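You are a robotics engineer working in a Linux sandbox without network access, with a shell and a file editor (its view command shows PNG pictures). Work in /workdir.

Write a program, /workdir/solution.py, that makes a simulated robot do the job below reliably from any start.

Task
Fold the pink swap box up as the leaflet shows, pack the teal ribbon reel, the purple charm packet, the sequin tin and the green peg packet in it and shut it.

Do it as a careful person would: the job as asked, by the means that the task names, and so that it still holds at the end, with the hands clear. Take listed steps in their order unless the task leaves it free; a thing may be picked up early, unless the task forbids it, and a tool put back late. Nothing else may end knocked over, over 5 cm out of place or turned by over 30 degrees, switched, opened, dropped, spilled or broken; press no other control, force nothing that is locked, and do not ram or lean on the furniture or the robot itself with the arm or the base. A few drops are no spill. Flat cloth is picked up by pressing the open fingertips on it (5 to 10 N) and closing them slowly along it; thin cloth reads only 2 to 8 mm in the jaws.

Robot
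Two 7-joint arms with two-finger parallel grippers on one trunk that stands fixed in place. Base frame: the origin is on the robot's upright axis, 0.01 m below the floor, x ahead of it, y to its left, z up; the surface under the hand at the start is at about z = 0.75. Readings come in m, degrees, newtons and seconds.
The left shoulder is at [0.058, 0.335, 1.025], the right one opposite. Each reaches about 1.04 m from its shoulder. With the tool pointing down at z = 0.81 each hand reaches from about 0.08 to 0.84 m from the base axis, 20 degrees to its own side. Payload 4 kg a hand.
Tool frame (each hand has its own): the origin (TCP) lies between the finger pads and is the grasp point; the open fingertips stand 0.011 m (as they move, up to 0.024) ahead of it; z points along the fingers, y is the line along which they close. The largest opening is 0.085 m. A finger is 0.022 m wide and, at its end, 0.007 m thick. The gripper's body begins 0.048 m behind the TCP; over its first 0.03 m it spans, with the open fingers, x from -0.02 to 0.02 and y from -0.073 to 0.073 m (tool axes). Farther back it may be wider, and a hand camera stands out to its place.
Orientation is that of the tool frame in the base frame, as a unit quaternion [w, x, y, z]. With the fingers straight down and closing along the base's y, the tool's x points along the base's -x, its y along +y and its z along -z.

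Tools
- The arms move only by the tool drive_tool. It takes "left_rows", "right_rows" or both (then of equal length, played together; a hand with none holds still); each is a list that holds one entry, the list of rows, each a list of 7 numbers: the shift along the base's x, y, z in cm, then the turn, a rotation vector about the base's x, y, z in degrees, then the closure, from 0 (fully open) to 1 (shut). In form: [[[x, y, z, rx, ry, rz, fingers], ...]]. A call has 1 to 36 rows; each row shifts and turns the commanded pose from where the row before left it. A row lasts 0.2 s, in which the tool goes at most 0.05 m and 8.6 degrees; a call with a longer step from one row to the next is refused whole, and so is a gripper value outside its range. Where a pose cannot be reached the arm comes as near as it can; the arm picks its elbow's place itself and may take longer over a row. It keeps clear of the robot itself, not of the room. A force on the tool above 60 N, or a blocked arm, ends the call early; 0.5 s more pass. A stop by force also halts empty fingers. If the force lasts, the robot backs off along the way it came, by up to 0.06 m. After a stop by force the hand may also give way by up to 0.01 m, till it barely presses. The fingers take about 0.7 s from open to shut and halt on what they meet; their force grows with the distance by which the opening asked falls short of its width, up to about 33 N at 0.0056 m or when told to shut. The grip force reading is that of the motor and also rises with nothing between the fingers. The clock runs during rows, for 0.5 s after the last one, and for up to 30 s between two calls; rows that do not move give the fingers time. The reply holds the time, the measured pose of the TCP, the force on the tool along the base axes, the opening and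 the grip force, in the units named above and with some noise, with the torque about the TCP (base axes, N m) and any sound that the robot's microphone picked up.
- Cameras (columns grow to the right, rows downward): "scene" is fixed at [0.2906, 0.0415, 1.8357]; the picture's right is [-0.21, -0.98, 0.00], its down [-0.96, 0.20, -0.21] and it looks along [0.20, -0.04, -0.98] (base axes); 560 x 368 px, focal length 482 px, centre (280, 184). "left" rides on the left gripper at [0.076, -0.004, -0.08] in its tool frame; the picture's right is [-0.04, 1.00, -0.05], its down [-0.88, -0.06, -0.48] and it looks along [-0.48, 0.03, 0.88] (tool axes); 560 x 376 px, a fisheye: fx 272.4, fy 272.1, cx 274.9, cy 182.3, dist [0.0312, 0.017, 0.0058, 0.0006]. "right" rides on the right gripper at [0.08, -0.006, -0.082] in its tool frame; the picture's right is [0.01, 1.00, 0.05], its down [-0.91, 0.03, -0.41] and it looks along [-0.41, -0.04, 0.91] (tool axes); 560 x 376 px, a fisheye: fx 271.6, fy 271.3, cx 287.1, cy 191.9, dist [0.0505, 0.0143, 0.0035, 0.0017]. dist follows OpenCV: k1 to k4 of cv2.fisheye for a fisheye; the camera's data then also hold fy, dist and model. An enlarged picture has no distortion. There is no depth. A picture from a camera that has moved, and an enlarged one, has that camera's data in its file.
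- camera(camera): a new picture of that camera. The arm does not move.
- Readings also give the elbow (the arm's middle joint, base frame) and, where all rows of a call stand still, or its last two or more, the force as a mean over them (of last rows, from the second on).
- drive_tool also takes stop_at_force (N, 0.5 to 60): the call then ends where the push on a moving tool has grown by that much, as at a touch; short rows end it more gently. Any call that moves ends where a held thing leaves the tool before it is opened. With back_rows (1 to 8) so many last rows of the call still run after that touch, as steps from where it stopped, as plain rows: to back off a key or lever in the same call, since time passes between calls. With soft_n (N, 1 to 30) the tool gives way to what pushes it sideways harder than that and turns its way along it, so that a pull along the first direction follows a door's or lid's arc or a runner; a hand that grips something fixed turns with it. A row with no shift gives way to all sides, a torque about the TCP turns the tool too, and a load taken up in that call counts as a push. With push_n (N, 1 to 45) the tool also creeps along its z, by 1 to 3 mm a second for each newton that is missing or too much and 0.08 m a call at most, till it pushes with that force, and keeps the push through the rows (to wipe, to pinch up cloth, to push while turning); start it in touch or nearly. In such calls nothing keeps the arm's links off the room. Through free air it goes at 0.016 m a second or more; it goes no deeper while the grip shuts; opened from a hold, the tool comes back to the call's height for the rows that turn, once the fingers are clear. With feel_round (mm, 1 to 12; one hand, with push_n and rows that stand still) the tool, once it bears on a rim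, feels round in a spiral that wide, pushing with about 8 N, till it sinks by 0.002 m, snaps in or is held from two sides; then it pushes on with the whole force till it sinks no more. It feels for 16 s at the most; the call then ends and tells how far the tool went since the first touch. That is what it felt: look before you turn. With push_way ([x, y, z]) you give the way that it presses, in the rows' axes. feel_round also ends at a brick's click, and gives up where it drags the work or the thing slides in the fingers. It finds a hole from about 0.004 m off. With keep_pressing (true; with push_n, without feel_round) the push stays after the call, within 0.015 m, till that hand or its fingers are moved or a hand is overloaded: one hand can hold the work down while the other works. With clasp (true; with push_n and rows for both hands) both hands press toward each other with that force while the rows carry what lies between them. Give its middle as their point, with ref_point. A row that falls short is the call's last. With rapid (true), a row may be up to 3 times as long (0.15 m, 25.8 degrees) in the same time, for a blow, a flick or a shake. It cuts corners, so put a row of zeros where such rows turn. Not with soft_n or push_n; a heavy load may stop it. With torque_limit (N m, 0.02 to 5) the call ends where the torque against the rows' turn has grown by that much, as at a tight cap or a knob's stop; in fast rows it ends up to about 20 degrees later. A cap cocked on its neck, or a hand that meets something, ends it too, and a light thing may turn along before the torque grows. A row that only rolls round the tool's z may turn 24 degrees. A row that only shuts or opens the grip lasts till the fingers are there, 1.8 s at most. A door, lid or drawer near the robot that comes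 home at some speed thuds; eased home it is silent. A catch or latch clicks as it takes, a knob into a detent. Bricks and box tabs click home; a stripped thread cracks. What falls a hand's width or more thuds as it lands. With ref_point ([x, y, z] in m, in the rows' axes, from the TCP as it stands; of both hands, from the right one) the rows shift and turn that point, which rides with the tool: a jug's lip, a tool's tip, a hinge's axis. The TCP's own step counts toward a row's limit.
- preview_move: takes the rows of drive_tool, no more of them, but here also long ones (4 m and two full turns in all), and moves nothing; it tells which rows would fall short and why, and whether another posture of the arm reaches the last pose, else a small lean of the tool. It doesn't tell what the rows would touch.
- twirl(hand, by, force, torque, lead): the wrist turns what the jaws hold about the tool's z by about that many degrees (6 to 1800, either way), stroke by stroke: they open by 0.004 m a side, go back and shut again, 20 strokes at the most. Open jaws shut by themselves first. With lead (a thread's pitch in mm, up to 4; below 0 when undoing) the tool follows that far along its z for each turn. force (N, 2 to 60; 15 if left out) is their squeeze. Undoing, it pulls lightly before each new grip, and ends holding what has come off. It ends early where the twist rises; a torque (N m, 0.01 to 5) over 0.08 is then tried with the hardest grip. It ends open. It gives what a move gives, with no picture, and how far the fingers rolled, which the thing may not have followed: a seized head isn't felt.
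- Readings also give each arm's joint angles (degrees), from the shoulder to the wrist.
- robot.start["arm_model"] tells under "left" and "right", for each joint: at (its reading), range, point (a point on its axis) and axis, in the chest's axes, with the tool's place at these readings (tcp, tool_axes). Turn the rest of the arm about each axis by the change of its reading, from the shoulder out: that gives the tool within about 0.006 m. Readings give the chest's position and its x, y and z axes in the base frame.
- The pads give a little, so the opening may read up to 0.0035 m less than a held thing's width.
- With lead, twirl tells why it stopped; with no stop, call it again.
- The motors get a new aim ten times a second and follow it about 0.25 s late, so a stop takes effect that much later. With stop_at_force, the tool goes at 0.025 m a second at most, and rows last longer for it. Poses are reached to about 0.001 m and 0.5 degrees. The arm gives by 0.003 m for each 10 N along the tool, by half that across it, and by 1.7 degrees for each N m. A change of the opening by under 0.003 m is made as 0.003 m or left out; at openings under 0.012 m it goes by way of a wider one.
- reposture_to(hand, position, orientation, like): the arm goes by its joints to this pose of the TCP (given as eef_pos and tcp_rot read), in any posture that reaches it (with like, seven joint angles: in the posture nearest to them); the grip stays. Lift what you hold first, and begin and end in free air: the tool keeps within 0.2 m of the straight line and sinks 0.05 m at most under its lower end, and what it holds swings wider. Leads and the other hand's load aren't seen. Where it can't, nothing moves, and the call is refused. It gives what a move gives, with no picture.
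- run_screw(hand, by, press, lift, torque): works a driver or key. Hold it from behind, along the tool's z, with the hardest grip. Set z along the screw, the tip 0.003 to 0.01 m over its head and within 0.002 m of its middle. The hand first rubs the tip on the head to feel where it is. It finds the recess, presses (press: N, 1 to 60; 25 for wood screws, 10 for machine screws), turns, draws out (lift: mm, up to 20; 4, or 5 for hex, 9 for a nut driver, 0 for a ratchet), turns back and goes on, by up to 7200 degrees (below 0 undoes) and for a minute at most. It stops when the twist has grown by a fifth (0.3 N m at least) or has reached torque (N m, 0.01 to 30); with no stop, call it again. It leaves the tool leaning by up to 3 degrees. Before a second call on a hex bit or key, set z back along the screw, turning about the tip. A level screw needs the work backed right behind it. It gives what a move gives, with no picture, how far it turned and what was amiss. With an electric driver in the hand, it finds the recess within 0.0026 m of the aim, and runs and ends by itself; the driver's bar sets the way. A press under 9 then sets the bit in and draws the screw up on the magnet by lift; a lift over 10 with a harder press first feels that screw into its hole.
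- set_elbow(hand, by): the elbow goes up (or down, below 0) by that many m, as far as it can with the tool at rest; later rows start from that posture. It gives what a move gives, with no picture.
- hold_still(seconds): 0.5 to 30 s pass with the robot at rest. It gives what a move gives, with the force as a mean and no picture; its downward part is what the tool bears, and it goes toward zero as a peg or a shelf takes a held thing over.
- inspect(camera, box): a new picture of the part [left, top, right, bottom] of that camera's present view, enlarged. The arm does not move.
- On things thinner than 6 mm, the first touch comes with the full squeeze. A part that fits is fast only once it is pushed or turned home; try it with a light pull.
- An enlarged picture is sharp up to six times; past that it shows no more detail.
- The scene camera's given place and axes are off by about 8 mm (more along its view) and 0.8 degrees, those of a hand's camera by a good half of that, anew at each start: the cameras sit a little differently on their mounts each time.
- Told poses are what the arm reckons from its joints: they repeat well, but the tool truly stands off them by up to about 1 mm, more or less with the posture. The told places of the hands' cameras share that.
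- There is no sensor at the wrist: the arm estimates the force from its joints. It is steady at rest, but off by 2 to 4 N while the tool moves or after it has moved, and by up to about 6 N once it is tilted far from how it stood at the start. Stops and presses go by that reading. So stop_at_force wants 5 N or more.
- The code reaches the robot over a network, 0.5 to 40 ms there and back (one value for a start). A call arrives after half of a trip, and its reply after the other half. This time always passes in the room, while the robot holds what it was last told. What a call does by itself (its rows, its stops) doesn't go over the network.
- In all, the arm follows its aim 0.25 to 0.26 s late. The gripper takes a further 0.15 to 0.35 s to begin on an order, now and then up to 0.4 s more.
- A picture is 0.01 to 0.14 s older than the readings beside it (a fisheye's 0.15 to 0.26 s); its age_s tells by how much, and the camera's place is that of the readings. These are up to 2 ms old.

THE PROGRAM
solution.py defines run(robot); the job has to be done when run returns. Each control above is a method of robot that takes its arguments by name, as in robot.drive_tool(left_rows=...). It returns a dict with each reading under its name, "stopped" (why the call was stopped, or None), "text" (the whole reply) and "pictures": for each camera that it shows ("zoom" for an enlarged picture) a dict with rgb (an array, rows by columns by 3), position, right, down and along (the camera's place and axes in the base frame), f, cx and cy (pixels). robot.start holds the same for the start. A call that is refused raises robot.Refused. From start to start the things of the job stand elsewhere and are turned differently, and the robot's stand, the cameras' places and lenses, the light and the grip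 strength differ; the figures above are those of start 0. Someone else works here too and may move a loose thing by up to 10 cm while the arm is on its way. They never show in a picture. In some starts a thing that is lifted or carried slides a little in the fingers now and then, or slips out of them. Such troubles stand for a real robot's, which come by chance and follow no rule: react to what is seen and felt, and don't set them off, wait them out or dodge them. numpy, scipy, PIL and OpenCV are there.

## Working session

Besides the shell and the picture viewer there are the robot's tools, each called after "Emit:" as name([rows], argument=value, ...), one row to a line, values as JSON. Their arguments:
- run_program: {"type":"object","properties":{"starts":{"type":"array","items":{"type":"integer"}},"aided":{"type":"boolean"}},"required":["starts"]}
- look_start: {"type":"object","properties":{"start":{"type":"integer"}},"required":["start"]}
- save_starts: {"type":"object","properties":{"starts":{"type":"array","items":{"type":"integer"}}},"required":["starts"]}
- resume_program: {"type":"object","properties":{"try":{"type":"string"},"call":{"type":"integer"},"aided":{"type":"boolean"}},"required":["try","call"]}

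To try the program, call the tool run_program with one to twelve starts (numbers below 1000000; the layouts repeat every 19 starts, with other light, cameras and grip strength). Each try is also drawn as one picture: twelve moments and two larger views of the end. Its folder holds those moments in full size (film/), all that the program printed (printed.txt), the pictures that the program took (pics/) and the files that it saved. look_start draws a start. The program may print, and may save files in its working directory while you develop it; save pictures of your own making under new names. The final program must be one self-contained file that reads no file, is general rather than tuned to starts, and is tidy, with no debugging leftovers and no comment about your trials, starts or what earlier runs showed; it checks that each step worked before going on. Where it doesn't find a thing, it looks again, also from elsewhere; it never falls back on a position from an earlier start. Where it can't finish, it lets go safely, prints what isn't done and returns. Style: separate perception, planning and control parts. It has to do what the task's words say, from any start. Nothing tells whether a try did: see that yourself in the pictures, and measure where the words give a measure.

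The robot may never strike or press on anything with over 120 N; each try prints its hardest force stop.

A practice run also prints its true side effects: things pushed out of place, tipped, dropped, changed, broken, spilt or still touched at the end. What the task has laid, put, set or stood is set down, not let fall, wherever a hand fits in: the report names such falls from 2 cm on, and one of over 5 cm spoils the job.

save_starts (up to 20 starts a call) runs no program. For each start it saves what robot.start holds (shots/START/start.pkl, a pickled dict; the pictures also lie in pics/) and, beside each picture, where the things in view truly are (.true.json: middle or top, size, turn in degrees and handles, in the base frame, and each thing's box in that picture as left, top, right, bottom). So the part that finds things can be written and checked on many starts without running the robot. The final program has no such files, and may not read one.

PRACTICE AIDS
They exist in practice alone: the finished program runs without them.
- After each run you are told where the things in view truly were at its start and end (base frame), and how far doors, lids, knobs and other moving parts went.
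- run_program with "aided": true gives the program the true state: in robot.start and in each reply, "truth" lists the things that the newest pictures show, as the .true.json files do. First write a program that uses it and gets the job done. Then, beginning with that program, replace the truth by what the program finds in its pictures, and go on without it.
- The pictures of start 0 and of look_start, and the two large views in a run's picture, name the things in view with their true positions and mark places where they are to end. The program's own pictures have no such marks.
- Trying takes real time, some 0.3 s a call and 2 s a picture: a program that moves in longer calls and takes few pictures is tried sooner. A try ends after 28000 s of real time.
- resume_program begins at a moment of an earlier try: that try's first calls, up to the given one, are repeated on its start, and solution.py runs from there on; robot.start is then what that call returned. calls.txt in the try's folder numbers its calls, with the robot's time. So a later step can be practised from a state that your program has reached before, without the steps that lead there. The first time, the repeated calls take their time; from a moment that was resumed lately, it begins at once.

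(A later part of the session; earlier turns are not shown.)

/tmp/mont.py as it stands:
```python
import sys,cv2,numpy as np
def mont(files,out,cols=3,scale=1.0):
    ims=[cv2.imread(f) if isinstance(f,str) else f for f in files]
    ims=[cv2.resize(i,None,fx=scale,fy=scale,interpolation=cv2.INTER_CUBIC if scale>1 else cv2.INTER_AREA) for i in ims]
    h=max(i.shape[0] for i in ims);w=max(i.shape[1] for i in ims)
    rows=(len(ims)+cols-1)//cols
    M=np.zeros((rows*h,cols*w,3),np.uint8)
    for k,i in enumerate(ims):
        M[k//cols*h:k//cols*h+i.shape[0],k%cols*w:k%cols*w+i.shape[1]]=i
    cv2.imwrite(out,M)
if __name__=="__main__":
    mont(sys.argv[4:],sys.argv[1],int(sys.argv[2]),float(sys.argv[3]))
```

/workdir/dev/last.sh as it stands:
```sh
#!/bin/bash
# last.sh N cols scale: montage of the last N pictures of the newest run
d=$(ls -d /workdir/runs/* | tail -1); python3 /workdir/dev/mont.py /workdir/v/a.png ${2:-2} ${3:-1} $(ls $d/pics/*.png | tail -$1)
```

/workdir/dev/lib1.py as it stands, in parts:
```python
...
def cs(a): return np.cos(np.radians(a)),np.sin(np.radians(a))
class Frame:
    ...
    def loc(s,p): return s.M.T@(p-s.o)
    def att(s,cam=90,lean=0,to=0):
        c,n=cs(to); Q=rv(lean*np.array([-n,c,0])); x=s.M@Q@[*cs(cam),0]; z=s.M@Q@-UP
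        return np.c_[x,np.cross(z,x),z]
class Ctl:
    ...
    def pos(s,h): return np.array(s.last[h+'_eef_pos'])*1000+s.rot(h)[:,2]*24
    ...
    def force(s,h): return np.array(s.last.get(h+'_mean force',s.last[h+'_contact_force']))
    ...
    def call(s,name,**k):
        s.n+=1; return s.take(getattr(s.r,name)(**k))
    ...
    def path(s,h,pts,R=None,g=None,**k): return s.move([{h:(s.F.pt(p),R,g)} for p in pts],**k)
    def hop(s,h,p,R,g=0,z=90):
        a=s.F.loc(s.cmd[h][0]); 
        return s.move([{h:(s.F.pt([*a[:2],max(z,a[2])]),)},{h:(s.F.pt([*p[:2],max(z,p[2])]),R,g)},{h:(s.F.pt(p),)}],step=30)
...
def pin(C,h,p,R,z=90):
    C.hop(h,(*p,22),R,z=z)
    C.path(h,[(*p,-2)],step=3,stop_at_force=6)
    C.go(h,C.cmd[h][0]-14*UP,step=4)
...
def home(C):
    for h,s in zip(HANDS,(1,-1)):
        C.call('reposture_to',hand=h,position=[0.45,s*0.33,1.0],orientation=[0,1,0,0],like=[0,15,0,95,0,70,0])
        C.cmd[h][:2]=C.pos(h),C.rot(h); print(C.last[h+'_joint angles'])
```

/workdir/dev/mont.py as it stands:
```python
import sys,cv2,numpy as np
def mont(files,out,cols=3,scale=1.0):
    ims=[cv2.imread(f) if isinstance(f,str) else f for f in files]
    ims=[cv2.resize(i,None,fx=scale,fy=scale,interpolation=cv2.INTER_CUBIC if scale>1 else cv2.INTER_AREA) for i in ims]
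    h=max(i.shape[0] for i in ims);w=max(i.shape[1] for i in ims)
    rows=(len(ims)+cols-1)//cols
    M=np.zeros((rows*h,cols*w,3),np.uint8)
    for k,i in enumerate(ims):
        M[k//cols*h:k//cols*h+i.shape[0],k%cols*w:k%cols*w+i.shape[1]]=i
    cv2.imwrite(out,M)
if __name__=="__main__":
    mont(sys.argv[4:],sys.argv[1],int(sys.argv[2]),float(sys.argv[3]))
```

View /workdir/v/a.png

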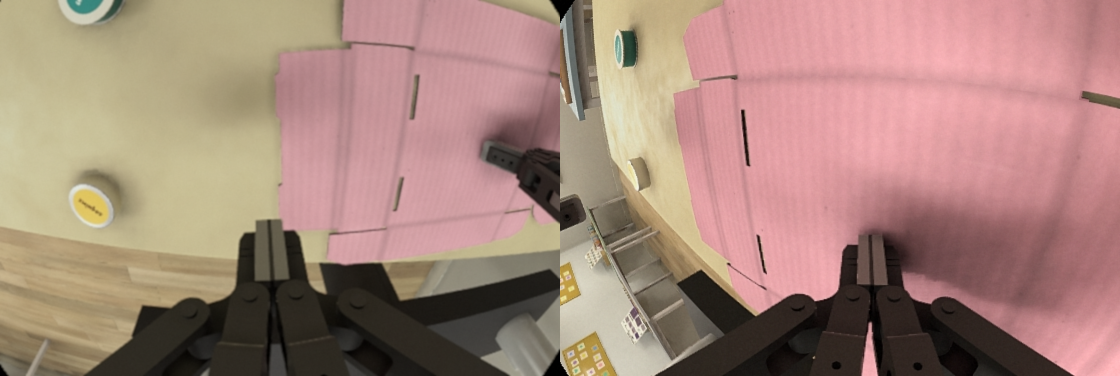

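```bash
cd /workdir; cat > dev/e6.py <<'E'
def run(robot):
    C=Ctl(robot); F=C.F=Frame([480,58.4,749.7],93.57); A,B=F.A,F.B
    home(C)
    pin(C,A,(25,-20),F.att(270,40,0))
    for cam,lean,half,gap in((180,3,6.5,0),(270,0,11,0),(180,8,-20,40)):
        inter=8; s=1
        R=F.att(cam,lean,90); hinge=np.array([0,81.5,1.6]); out=np.array([0,1.,0]); width=48.5; h=B
        arc=lambda r,a,dz=0: hinge+(half+r*cs(a)[0])*out+(r*cs(a)[1]+dz)*UP
        C.hop(h,arc(width+4,0,8),R,z=30,g=gap)
        C.path(h,[arc(width+4,0,-4)],step=3)
        dz=C.F.loc(C.pos(h))[2]-1.6-1; print(cam,lean,'z',dz+2.6)
        C.path(h,[arc(width+3,0,dz),arc(width-inter,0,dz)],step=3,still=2)
        for a in (0,2,4,6,8,11,15,20):
            C.path(h,[arc(width-inter,a,dz)],step=3,still=2)
            print(' ',a,np.round(F.loc(C.pos(h))[1:],1),np.round((F.M.T@C.force(h))[1:],1),C.new.get('right side',{}).get('now'),C.last[h+'_finger_gap'],C.T['pink swap box']['centre'][0])
        C.call('inspect',camera=h,box=[190,170,370,290])
        C.path(h,[arc(width+10,25),arc(width+10,40)],step=12)
        C.path(h,[(0,120,40),(0,120,1),(0,120,10)],g=0,step=8)
E
cat dev/lib1.py dev/e6.py > solution.py
```

```text
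(no output)
```

Emit:
run_program(starts=[0], aided=true)

```text
start 0: the program ran to its end; ended at 83 s after 47 calls; force stops 0; side effects: swap box is still touched; picture: runs/015_start0/film.png
truly, at the start (base frame, m): pink swap box middle [0.48, 0.058, 0.751], turned -176.0 degrees; teal ribbon reel middle [0.595, 0.382, 0.759], turned 146.0 degrees; pink swap box inside top [0.48, 0.057, 0.753], turned -176.0 degrees; purple charm packet middle [0.643, -0.376, 0.759], turned -118.0 degrees; sequin tin middle [0.426, 0.412, 0.76], turned 52.0 degrees; green peg packet middle [0.497, -0.311, 0.758], turned 176.0 degrees; pink swap box wall top middle [0.471, 0.196, 0.751], turned to -0.0 degrees (shut 90.0, open 0.0); pink swap box inner wall middle [0.47, 0.223, 0.751], turned to 0.0 degrees (shut 90.0, open 0.0); pink swap box front wall middle [0.473, 0.169, 0.751], turned to -0.0 degrees (shut 90.0, open 0.0); pink swap box left front ear middle [0.578, 0.177, 0.751], turned to -0.0 degrees (shut 90.0, open 0.0); pink swap box right front ear middle [0.368, 0.164, 0.751], turned to -0.0 degrees (shut 90.0, open 0.0); pink swap box right lid wing middle [0.398, -0.167, 0.751], turned to 0.0 degrees (shut 90.0, open 0.0); pink swap box lid middle [0.493, -0.158, 0.751], turned to 0.0 degrees (shut 90.0, open 0.0); pink swap box left side middle [0.585, 0.065, 0.751], turned to 0.0 degrees (shut 90.0, open 0.0); pink swap box lid flap middle [0.5, -0.258, 0.751], turned to 0.0 degrees (shut 90.0, open 0.0); pink swap box right back ear middle [0.382, -0.058, 0.751], turned to 0.0 degrees (shut 90.0, open 0.0)
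truly, at the end (base frame, m): pink swap box middle [0.483, 0.057, 0.751], turned -176.0 degrees; teal ribbon reel middle [0.595, 0.382, 0.759], turned 146.0 degrees; pink swap box inside top [0.483, 0.055, 0.753], turned -176.0 degrees; purple charm packet middle [0.643, -0.376, 0.759], turned -118.0 degrees; sequin tin middle [0.426, 0.412, 0.76], turned 52.0 degrees; green peg packet middle [0.497, -0.311, 0.758], turned 176.0 degrees; pink swap box right side middle [0.377, 0.049, 0.751], turned to -0.0 degrees (shut 90.0, open 0.0); pink swap box front wall middle [0.474, 0.168, 0.751], turned to 0.0 degrees (shut 90.0, open 0.0); pink swap box left side middle [0.588, 0.065, 0.751], turned to 0.0 degrees (shut 90.0, open 0.0); pink swap box wall top middle [0.472, 0.195, 0.751], turned to -0.0 degrees (shut 90.0, open 0.0); pink swap box left front ear middle [0.579, 0.177, 0.751], turned to 0.0 degrees (shut 90.0, open 0.0); pink swap box right front ear middle [0.369, 0.161, 0.751], turned to 0.0 degrees (shut 90.0, open 0.0); pink swap box right back ear middle [0.386, -0.061, 0.751], turned to 0.0 degrees (shut 90.0, open 0.0); pink swap box inner wall middle [0.47, 0.222, 0.751], turned to -0.0 degrees (shut 90.0, open 0.0); pink swap box back wall middle [0.491, -0.053, 0.751], turned to 0.0 degrees (shut 90.0, open 0.0); pink swap box left back ear middle [0.596, -0.045, 0.751], turned to 0.0 degrees (shut 90.0, open 0.0)
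truly, parts that move: pink swap box wall top turns from 90 (shut) to 0 (open) degrees: -0 at the start, -0 to -0 on the way, -0 at the end; pink swap box inner wall turns from 90 (shut) to 0 (open) degrees: 0 at the start, 0 to 0 on the way, -0 at the end; pink swap box front wall turns from 90 (shut) to 0 (open) degrees: -0 at the start, -0 to -0 on the way, 0 at the end; pink swap box left front ear turns from 90 (shut) to 0 (open) degrees: -0 at the start, -0 to -0 on the way, 0 at the end; pink swap box right front ear turns from 90 (shut) to 0 (open) degrees: -0 at the start, -0 to -0 on the way, 0 at the end; pink swap box right lid wing turns from 90 (shut) to 0 (open) degrees: 0 at the start, 0 to 0 on the way, 0 at the end; pink swap box lid turns from 90 (shut) to 0 (open) degrees: 0 at the start, 0 to 0 on the way, 0 at the end; pink swap box left side turns from 90 (shut) to 0 (open) degrees: 0 at the start, 0 to 0 on the way, 0 at the end
[-2.5, 13.9, -2.9, 99.3, 0.6, 66.7, -0.6]
[-0.7, 13.9, -0.4, 99.3, -0.1, 66.8, 0.3]
   > stopped in row 8 (
180 3 z 0.43110571081410853
  0 [134.4   0.2] [8.3 3.6] -0.0 0.0 0.48
  2 [134.3   0.2] [8.3 1.7] -0.0 0.0 0.48
  4 [134.2   0.2] [ 7.9 -0.2] 0.0 0.0 0.48
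  6 [134.1   1.7] [ 7.9 -1.4] 1.6 0.0 0.48
  8 [134.   3.] [ 7.1 -1.6] 3.0 0.0 0.48
  11 [133.6   5. ] [ 6.7 -1.8] 5.3 0.0 0.48
  15 [133.3   6.9] [ 6.2 -2.3] 8.1 0.0 0.481
  20 [132.1  10. ] [ 6.7 -2.5] 11.8 0.0 0.481
270 0 z 0.10048046364750007
  0 [138.9   0.2] [8.7 5.9] -0.0 0.0 0.481
  2 [138.9   0.3] [8.4 2.3] -0.0 0.0 0.481
  4 [138.5   0.3] [8.2 0. ] -0.0 0.0 0.482
  6 [138.5   1. ] [ 7.5 -0.9] 0.6 0.0 0.482
  8 [138.4   2.1] [ 7.5 -0.8] 2.1 0.0 0.482
  11 [138.4   3.9] [ 7.1 -1.7] 4.3 0.0 0.482
  15 [137.9   6.4] [ 8.2 -1.6] 7.4 0.0 0.482
  20 [137.    9.4] [ 7.8 -3.1] 10.7 0.0 0.482
180 8 z 2.0172993057826716
  0 [105.8   2.1] [5.9 4. ] -0.0 0.0412 0.482
  2 [105.9   2.1] [5.1 2.4] -0.0 0.0409 0.482
  4 [106.    2.1] [4.6 0.4] 0.0 0.0409 0.482
  6 [105.9   3.8] [ 5.2 -0.6] 2.1 0.0409 0.482
  8 [105.5   4.6] [ 5.1 -1.1] 3.0 0.0409 0.482
  11 [105.2   6.7] [ 5.3 -1.9] 5.6 0.0409 0.483
  15 [105.1   8.8] [ 5.7 -2.8] 8.1 0.0409 0.483
  20 [104.6  11.7] [ 6. -4.] 11.6 0.0409 0.483
```

```bash
cd /workdir; dev/last.sh 3 3
```

```text
(no output)
```

View /workdir/v/a.png

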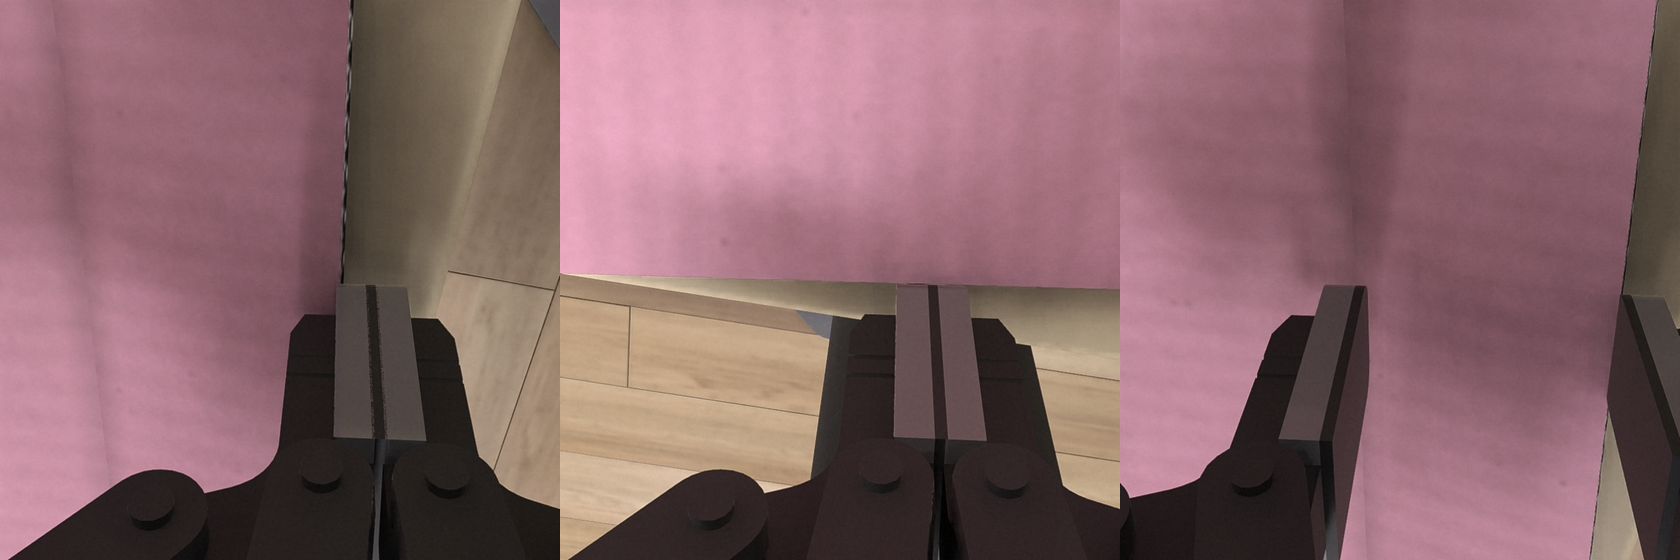

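```bash
cd /workdir && ls && cat dev/lib1.py && cat dev/e5.py && cat dev/e6.py
```

```text
dev
pics
runs
shots
solution.py
start0
v
import numpy as np, json, time
from scipy.spatial.transform import Rotation as Rot
HANDS=('left','right'); UP=np.array([0,0,1.])
def rv(v): return Rot.from_rotvec(np.radians(v)).as_matrix()
def cs(a): return np.cos(np.radians(a)),np.sin(np.radians(a))
class Frame:
    def __init__(s,o,yaw):
        c,n=cs(yaw); s.o=np.array(o,float); s.side=np.sign(n); s.M=np.array([[c,n,0],[-n*s.side,c*s.side,0],[0,0,1]]).T
        s.A,s.B=HANDS if s.side>0 else HANDS[::-1]
    def pt(s,p): return s.o+s.M@np.array(p,float)
    def loc(s,p): return s.M.T@(p-s.o)
    def att(s,cam=90,lean=0,to=0):
        c,n=cs(to); Q=rv(lean*np.array([-n,c,0])); x=s.M@Q@[*cs(cam),0]; z=s.M@Q@-UP
        return np.c_[x,np.cross(z,x),z]
class Ctl:
    def __init__(s,robot):
        s.r=robot; s.n=0; s.T={}; s.take(robot.start)
        s.cmd={h:[s.pos(h),s.rot(h),s.last[h+'_finger_gap']*1000] for h in HANDS}
    def pos(s,h): return np.array(s.last[h+'_eef_pos'])*1000+s.rot(h)[:,2]*24
    def rot(s,h): q=s.last[h+'_tcp_rot']; return Rot.from_quat([*q[1:],q[0]]).as_matrix()
    def force(s,h): return np.array(s.last.get(h+'_mean force',s.last[h+'_contact_force']))
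    def take(s,r):
        if 'left_eef_pos' in r: s.last=r
        s.new={t['name'].replace('pink swap box ',''):t for t in r.get('truth') or []}
        for l in r['text'].split('\n'):
            if not l.startswith(('left_','right_','time_s','chest','left joints','right joints')) and 'cx and cy' not in l and l and l!='taken': print('   >',l[:150 if 'as was asked' not in l else 18])
        s.T.update(s.new); return r
    def call(s,name,**k):
        s.n+=1; return s.take(getattr(s.r,name)(**k))
    def sync(s,h): s.cmd[h][0]=s.pos(h)
    def move(s,way,step=40,turn=8,still=0,**opt):
        hs=[h for h in HANDS if any(h in w for w in way)]; rows={h:[] for h in hs}
        for w in way:
            tg={h:[(c if t is None else t) for c,t in zip(s.cmd[h],(list(w.get(h,[]))+[None]*3)[:3])] for h in hs}
            d={h:(np.array(tg[h][0])-s.cmd[h][0],np.degrees(Rot.from_matrix(tg[h][1]@s.cmd[h][1].T).as_rotvec())) for h in hs}
            n=max(1,max(int(np.ceil(max(np.linalg.norm(a)/w.get('step',step),np.linalg.norm(b)/turn)-1e-6)) for a,b in d.values()))
            for h in hs:
                R=s.cmd[h][1]
                for i in range(n):
                    R2=rv(d[h][1]/n)@R; dp=d[h][0]/n-24*(R2-R)[:,2]; R=R2
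                    rows[h].append([*map(float,dp/10),*map(float,d[h][1]/n),float(np.clip(1-tg[h][2]/85,0,1))])
                s.cmd[h]=[np.array(tg[h][0]),tg[h][1],tg[h][2]]
        for h in hs: rows[h]+=[[0.]*6+[rows[h][-1][6]]]*still
        for i in range(0,len(rows[hs[0]]),36):
            r=s.call('drive_tool',**{h+'_rows':[rows[h][i:i+36]] for h in hs},**opt)
            if r['stopped']:
                for h in HANDS: s.sync(h)
                break
        return r
    def go(s,h,p=None,R=None,g=None,**k): return s.move([{h:(p,R,g)}],**k)
    def path(s,h,pts,R=None,g=None,**k): return s.move([{h:(s.F.pt(p),R,g)} for p in pts],**k)
    def hop(s,h,p,R,g=0,z=90):
        a=s.F.loc(s.cmd[h][0]); 
        return s.move([{h:(s.F.pt([*a[:2],max(z,a[2])]),)},{h:(s.F.pt([*p[:2],max(z,p[2])]),R,g)},{h:(s.F.pt(p),)}],step=30)
    def ang(s): return ' '.join(f"{''.join(w[0] for w in n.split()[:-1])+n.split()[-1]}={t['now']:.0f}" for n,t in sorted(s.new.items()) if 'now' in t and abs(t['now'])>0.9)
    def show(s,tag,h):
        b=s.T['pink swap box']; f=lambda v:','.join(f'{x:.1f}' for x in v)
        print(s.n,tag,h[0],f(s.F.loc(s.pos(h))),'e',f(s.F.M.T@(s.pos(h)-s.cmd[h][0])),'F',f(s.F.M.T@s.force(h)),'|',s.ang(),'|',np.round(s.F.loc(np.array(b['centre'])*1000)).astype(int),b['yaw'],b.get('tilt'))
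def pin(C,h,p,R,z=90):
    C.hop(h,(*p,22),R,z=z)
    C.path(h,[(*p,-2)],step=3,stop_at_force=6)
    C.go(h,C.cmd[h][0]-14*UP,step=4)
def raise_panel(C,h,hinge,to,width,cam,final,hold,z=90):
    hinge=np.array([*hinge,1.6]); out=np.array([*cs(to),0.]); R=C.F.att(cam,3,to)
    arc=lambda r,a,dz=0,half=6.5: hinge+(half+r*cs(a)[0])*out+(r*cs(a)[1]+dz)*UP
    C.hop(h,arc(width+7,0,10),R,z=z)
    C.path(h,[arc(width+7,0,-3.5)],step=4)
    dz=C.F.loc(C.pos(h))[2]-1.6-1
    C.path(h,[arc(width+6,0,dz),arc(width-8.5,0,dz)],step=3,still=2); C.show('edge',h)
    C.path(h,[arc(width-8+a/30,a,dz) for a in range(3,61,3)],step=3,still=2); C.show('60',h)
    C.path(h,[arc(width+10,50,dz),arc(width+14,0,4),arc(width,22,-14,14.5)]+[arc(width-11,a,np.interp(a,[30,90],[-9,-6]),np.interp(a,[30,90],[24,14.5])) for a in np.linspace(30,final,13)],step=8)
    C.call('hold_still',seconds=hold); C.show('over',h)
    C.path(h,[arc(width-11,a,-6,14.5) for a in np.linspace(final,60,7)],step=12); C.show('rest',h)
def ear(C,h,su,sv,R,final):
    def P(a,r=36,off=14.5): c,n=cs(a); return (su*(83.2+r*c+off*n),sv*(85-r*n+off*c),15)
    C.hop(h,P(0,off=40),R)
    C.path(h,[P(a) for a in np.linspace(0,final,16)],step=8,still=5); C.show('ear over',h)
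    C.path(h,[P(a) for a in np.linspace(final,55,8)],step=12); C.show('ear rest',h)
def home(C):
    for h,s in zip(HANDS,(1,-1)):
        C.call('reposture_to',hand=h,position=[0.45,s*0.33,1.0],orientation=[0,1,0,0],like=[0,15,0,95,0,70,0])
        C.cmd[h][:2]=C.pos(h),C.rot(h); print(C.last[h+'_joint angles'])
def run(robot):
    C=Ctl(robot); F=C.F=Frame([480,58.4,749.7],93.57); A,B=F.A,F.B
    home(C)
    pin(C,A,(12,0),F.att(270,33,0))
    for s in(-1,1): raise_panel(C,B,(0,s*81.5),90*s,48.5,180,140,8)
    for s in(1,-1): ear(C,B,-1,s,F.att(180),150)
    C.hop(B,(-150,0,100),F.att(270,30,180))
    C.hop(A,(150,0,100),F.att(0))
    pin(C,B,(-12,0),F.att(270,30,180))
    for s in(1,-1): ear(C,A,1,s,F.att(0),150)
    C.hop(A,(200,0,100),F.att(270)); C.show('end',A)
    C.call('camera',camera='left'); C.call('camera',camera='right')
def run(robot):
    C=Ctl(robot); F=C.F=Frame([480,58.4,749.7],93.57); A,B=F.A,F.B
    home(C)
    pin(C,A,(25,-20),F.att(270,40,0))
    for cam,lean,half,gap in((180,3,6.5,0),(270,0,11,0),(180,8,-20,40)):
        inter=8; s=1
        R=F.att(cam,lean,90); hinge=np.array([0,81.5,1.6]); out=np.array([0,1.,0]); width=48.5; h=B
        arc=lambda r,a,dz=0: hinge+(half+r*cs(a)[0])*out+(r*cs(a)[1]+dz)*UP
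        C.hop(h,arc(width+4,0,8),R,z=30,g=gap)
        C.path(h,[arc(width+4,0,-4)],step=3)
        dz=C.F.loc(C.pos(h))[2]-1.6-1; print(cam,lean,'z',dz+2.6)
        C.path(h,[arc(width+3,0,dz),arc(width-inter,0,dz)],step=3,still=2)
        for a in (0,2,4,6,8,11,15,20):
            C.path(h,[arc(width-inter,a,dz)],step=3,still=2)
            print(' ',a,np.round(F.loc(C.pos(h))[1:],1),np.round((F.M.T@C.force(h))[1:],1),C.new.get('right side',{}).get('now'),C.last[h+'_finger_gap'],C.T['pink swap box']['centre'][0])
        C.call('inspect',camera=h,box=[190,170,370,290])
        C.path(h,[arc(width+10,25),arc(width+10,40)],step=12)
        C.path(h,[(0,120,40),(0,120,1),(0,120,10)],g=0,step=8)
```

```bash
cd /workdir && cat dev/geo.py && cat dev/cam.py && cat dev/last.sh && ls runs* 2>/dev/null | head; ls -d */ 
```

```text
import numpy as np, pickle
from scipy.spatial.transform import Rotation as Rot
from scipy.spatial import cKDTree
def rv(v): return Rot.from_rotvec(np.radians(v)).as_matrix()
def boxpts(x0,x1,y0,y1,d0,d1,s=4):
    g=np.stack(np.meshgrid(*[np.linspace(a,b,max(2,int(abs(b-a)/s)+1)) for a,b in((x0,x1),(y0,y1),(-d0,-d1))],indexing='ij'),-1)
    m=np.ones(g.shape[:3],bool); m[1:-1,1:-1,1:-1]=False
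    return g[m]
def hand(gap=0):
    h=gap/2; b=np.interp(gap,[0,25,51,70,85],[0,1,3.5,8,13]); P=[]
    ey=np.interp(gap,[0,51,85],[56,62,63]); ed=np.interp(gap,[0,51,85],[87,100,111])
    for s in(1,-1):
        P+=[boxpts(-11,11,s*h,s*(h+6.5),b,b+37),boxpts(-8,8,s*(h+6),s*(h+13),b+6,b+42),boxpts(-15,15,s*h,s*(h+17),b+40,b+52)]
        for t in np.linspace(0,1,12):
            y=(h+24)*(1-t)+ey*t; d=(b+50)*(1-t)+ed*t; P.append(boxpts(-14,14,s*(y-5.5),s*(y+5.5),d-5.5,d+5.5))
    P+=[boxpts(-20,20,-42,42,85,125),boxpts(-56,-28,-15,15,107,144),boxpts(64,96,-22,22,108,139),boxpts(30,75,-46,46,162,190)]
    a=np.linspace(0,2*np.pi,48)
    for d in range(125,380,5): r=38 if d<290 else 47; P.append(np.c_[r*np.cos(a),r*np.sin(a),-d+0*a])
    return np.vstack(P)
def att(cam=90,lean=0,to=0):
    c,t=np.radians([cam,to]); x=np.array([np.cos(c),np.sin(c),0]); z=np.array([0,0,-1.])
    return rv(lean*np.array([-np.sin(t),np.cos(t),0]))@np.c_[x,np.cross(z,x),z]
def rect(a,b,w): return [(a,-w),(b,-w),(b,w),(a,w)]
PAN={'floor':(None,None,None,rect(-86.7,86.6,81.5)),
 'front':('floor',(86.6,0),(1,0),rect(86.6,134.6,81.5)),'top':('front',(134.6,0),(1,0),rect(134.6,141.3,78.5)),
 'inner':('top',(141.3,0),(1,0),[(141.3,-78.5),(188,-75.5),(188,75.5),(141.3,78.5)]),
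 'back':('floor',(-86.7,0),(-1,0),rect(-134.5,-86.7,81.5)),'lid':('back',(-134.5,0),(-1,0),rect(-297.5,-134.5,76.9)),
 'flap':('lid',(-297.5,0),(-1,0),[(-336.5,-60),(-297.5,-71),(-297.5,71),(-336.5,60)])}
for s,n in((1,'N'),(-1,'F')):
    m=lambda P:[(a,s*b) for a,b in P]
    PAN['side'+n]=('floor',(0,s*81.5),(0,s),m([(-83.2,81.5),(83.2,81.5),(83.2,130),(-83.2,130)]))
    PAN['fear'+n]=('side'+n,(83.2,0),(1,0),m([(83.2,84),(142,84),(142,117.5),(126,128.5),(83.2,128.5)]))
    PAN['bear'+n]=('side'+n,(-83.2,0),(-1,0),m([(-83.2,84),(-137.5,84),(-137.5,117.5),(-120,128.5),(-83.2,128.5)]))
    PAN['wing'+n]=('lid',(0,s*76.9),(0,s),m([(-141,76.9),(-143.5,87),(-153,98),(-167,108),(-184,115),(-276,115),(-291,76.9)]))
def fold(name,P,ang):
    while PAN[name][0]:
        par,p,o,_=PAN[name]; p=np.array([*p,1.6]); P=(P-p)@rv(ang.get(name,0)*np.array([o[1],-o[0],0])).T+p; name=par
    return P
import cv2
_c={}
def panelpts(ang,names=None):
    out=[]
    for n in names or PAN:
        if n not in _c:
            Q=np.array(PAN[n][3],np.float32); lo,hi=Q.min(0),Q.max(0)
            _c[n]=np.array([(a,b,1.6) for a in np.linspace(lo[0],hi[0],int((hi[0]-lo[0])/3)+2) for b in np.linspace(lo[1],hi[1],int((hi[1]-lo[1])/3)+2) if cv2.pointPolygonTest(Q,(float(a),float(b)),True)>-.01])
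        out.append(fold(n,_c[n],ang))
    return np.vstack(out)
def put(p,R,gap=0): return hand(gap)@R.T+np.array(p,float)
def dist(A,B): return cKDTree(A).query(B)[0].min()
AM=pickle.load(open('/workdir/shots/0/start.pkl','rb'))['arm_model']
def fk(h,q):
    m=AM[h]; R=np.eye(3); t=np.array([0,0,1.0248]); pts=[];ax=[]
    for p,a,d in zip(m['point'],m['axis'],np.array(q)-m['at']):
        p=np.array(p);a=np.array(a); pts.append(R@p+t); ax.append(R@a); Q=rv(a*d); t=t+R@(p-Q@p); R=R@Q
    return R@m['tcp']+t,R@np.array(m['tool_axes']).T,np.array(pts),np.array(ax)
import numpy as np, cv2, json, pickle
def project(p, P):
    P=np.asarray(P,float)-np.asarray(p['position'])
    x=P@np.asarray(p['right']);y=P@np.asarray(p['down']);z=P@np.asarray(p['along'])
    if p.get('model')=='fisheye':
        r=np.hypot(x,y)+1e-12;th=np.arctan2(r,z);k=p['dist']
        d=th*(1+k[0]*th**2+k[1]*th**4+k[2]*th**6+k[3]*th**8)
        return np.stack([p['cx']+p['f']*d*x/r,p['cy']+p['fy']*d*y/r],-1)
    z=np.where(z>1e-3,z,1e-3)
    return np.stack([p['cx']+p['f']*x/z,p['cy']+p.get('fy',p['f'])*y/z],-1)
def load(f):
    p=json.load(open(f[:-4]+'.json'));p['rgb']=cv2.imread(f)[...,::-1].copy();return p
def ortho(p,o,a,b,ra,rb,res):
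    A,B=np.meshgrid(np.arange(ra[0],ra[1],res),np.arange(rb[0],rb[1],res))
    P=np.asarray(o)+A[...,None]*np.asarray(a)+B[...,None]*np.asarray(b)
    uv=(project(p,P)-0.5).astype(np.float32)
    return cv2.remap(p['rgb'],uv[...,0],uv[...,1],cv2.INTER_LINEAR)
def truth(s):
    T={}
    for c in ['scene','left','right']:
        for t in json.load(open(f'/workdir/shots/{s}/pics/000_{c}.true.json'))['things']: T[t['name'].replace('pink swap box ','')]=t
    return T
#!/bin/bash
# last.sh N cols scale: montage of the last N pictures of the newest run
d=$(ls -d /workdir/runs/* | tail -1); python3 /workdir/dev/mont.py /workdir/v/a.png ${2:-2} ${3:-1} $(ls $d/pics/*.png | tail -$1)
002_start5
003_start0
004_start0
005_start0
006_start0
007_start0
008_start0
009_start0
010_start0
011_start0
dev/
pics/
runs/
shots/
start0/
v/
```

View /workdir/start0/pics/000_scene.png

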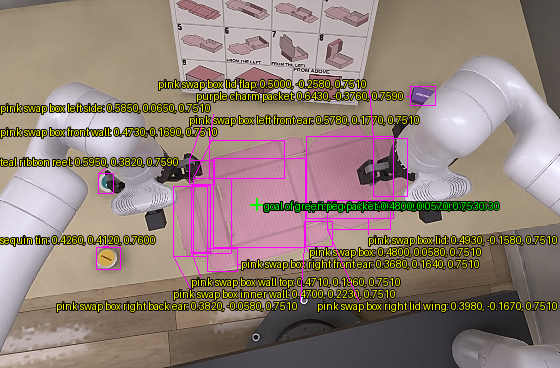

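```bash
cd /workdir && ls v/ runs/002_start5/pics runs/015_start0 runs/015_start0/pics | head -100; cat runs/015_start0/printed.txt | head -60
```

```text
runs/002_start5/pics:
000_left.json
000_left.png
000_right.json
000_right.png
000_scene.json
000_scene.png
001_zoom.json
001_zoom.png
002_zoom.json
002_zoom.png
003_zoom.json
003_zoom.png
004_zoom.json
004_zoom.png
005_zoom.json
005_zoom.png
006_zoom.json
006_zoom.png
007_zoom.json
007_zoom.png
008_zoom.json
008_zoom.png
009_zoom.json
009_zoom.png

runs/015_start0:
calls.txt
film
film.png
pics
printed.txt
solution.py

runs/015_start0/pics:
000_left.json
000_left.png
000_right.json
000_right.png
000_scene.json
000_scene.png
023_zoom.json
023_zoom.png
040_zoom.json
040_zoom.png
057_zoom.json
057_zoom.png

v/:
a.png
b.png
[-2.5, 13.9, -2.9, 99.3, 0.6, 66.7, -0.6]
[-0.7, 13.9, -0.4, 99.3, -0.1, 66.8, 0.3]
   > stopped in row 8 (
180 3 z 0.43110571081410853
  0 [134.4   0.2] [8.3 3.6] -0.0 0.0 0.48
  2 [134.3   0.2] [8.3 1.7] -0.0 0.0 0.48
  4 [134.2   0.2] [ 7.9 -0.2] 0.0 0.0 0.48
  6 [134.1   1.7] [ 7.9 -1.4] 1.6 0.0 0.48
  8 [134.   3.] [ 7.1 -1.6] 3.0 0.0 0.48
  11 [133.6   5. ] [ 6.7 -1.8] 5.3 0.0 0.48
  15 [133.3   6.9] [ 6.2 -2.3] 8.1 0.0 0.481
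  20 [132.1  10. ] [ 6.7 -2.5] 11.8 0.0 0.481
270 0 z 0.10048046364750007
  0 [138.9   0.2] [8.7 5.9] -0.0 0.0 0.481
  2 [138.9   0.3] [8.4 2.3] -0.0 0.0 0.481
  4 [138.5   0.3] [8.2 0. ] -0.0 0.0 0.482
  6 [138.5   1. ] [ 7.5 -0.9] 0.6 0.0 0.482
  8 [138.4   2.1] [ 7.5 -0.8] 2.1 0.0 0.482
  11 [138.4   3.9] [ 7.1 -1.7] 4.3 0.0 0.482
  15 [137.9   6.4] [ 8.2 -1.6] 7.4 0.0 0.482
  20 [137.    9.4] [ 7.8 -3.1] 10.7 0.0 0.482
180 8 z 2.0172993057826716
  0 [105.8   2.1] [5.9 4. ] -0.0 0.0412 0.482
  2 [105.9   2.1] [5.1 2.4] -0.0 0.0409 0.482
  4 [106.    2.1] [4.6 0.4] 0.0 0.0409 0.482
  6 [105.9   3.8] [ 5.2 -0.6] 2.1 0.0409 0.482
  8 [105.5   4.6] [ 5.1 -1.1] 3.0 0.0409 0.482
  11 [105.2   6.7] [ 5.3 -1.9] 5.6 0.0409 0.483
  15 [105.1   8.8] [ 5.7 -2.8] 8.1 0.0409 0.483
  20 [104.6  11.7] [ 6. -4.] 11.6 0.0409 0.483
```

```bash
cd /workdir && python3 dev/mont.py v/a.png 3 1 runs/002_start5/pics/00[1-9]_zoom.png && python3 -c "
from PIL import Image; print(Image.open('/workdir/v/a.png').size)"
```

```text
(1680, 1104)
```

View /workdir/v/a.png

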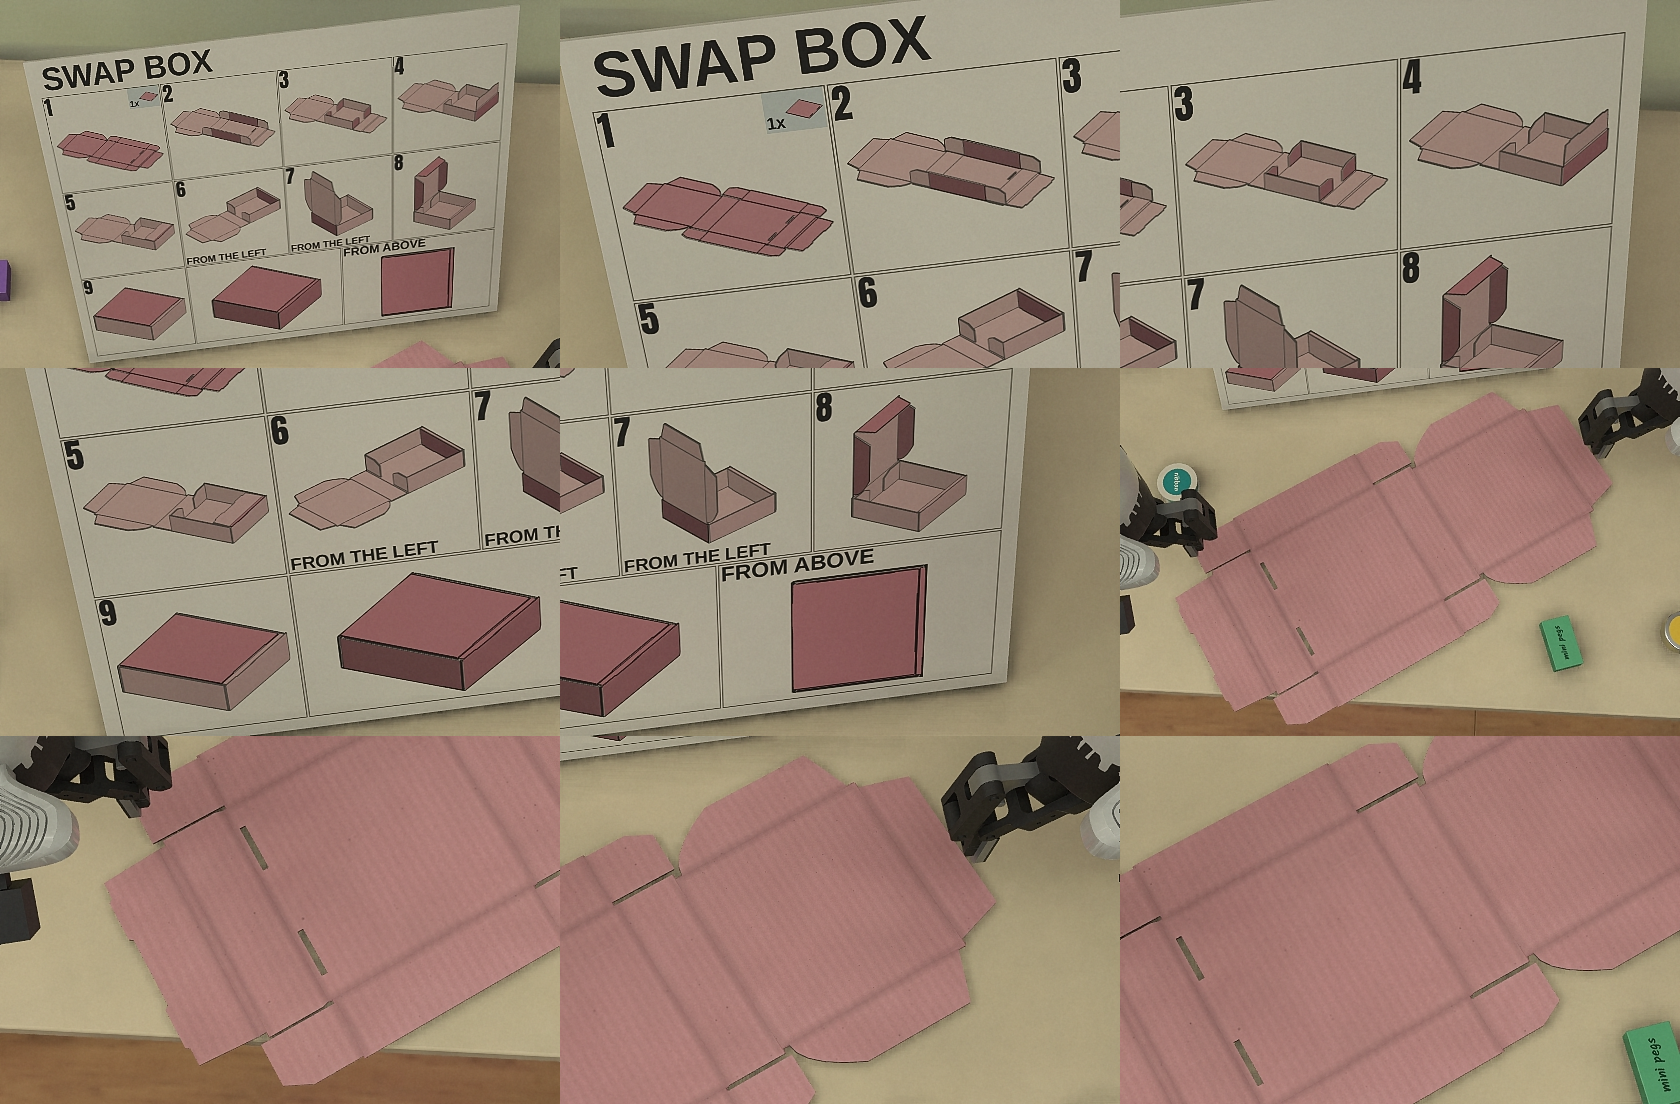

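Emit:
save_starts(starts=[19,38,57,20,39,24,27,29])

```text
shots/19: start.pkl, pics/000_scene.true.json, pics/000_right.true.json, pics/000_left.true.json
shots/38: start.pkl, pics/000_scene.true.json, pics/000_right.true.json, pics/000_left.true.json
shots/57: start.pkl, pics/000_scene.true.json, pics/000_right.true.json, pics/000_left.true.json
shots/20: start.pkl, pics/000_scene.true.json, pics/000_right.true.json, pics/000_left.true.json
shots/39: start.pkl, pics/000_scene.true.json, pics/000_right.true.json, pics/000_left.true.json
shots/24: start.pkl, pics/000_scene.true.json, pics/000_right.true.json, pics/000_left.true.json
shots/27: start.pkl, pics/000_scene.true.json, pics/000_right.true.json, pics/000_left.true.json
shots/29: start.pkl, pics/000_scene.true.json, pics/000_right.true.json, pics/000_left.true.json
```

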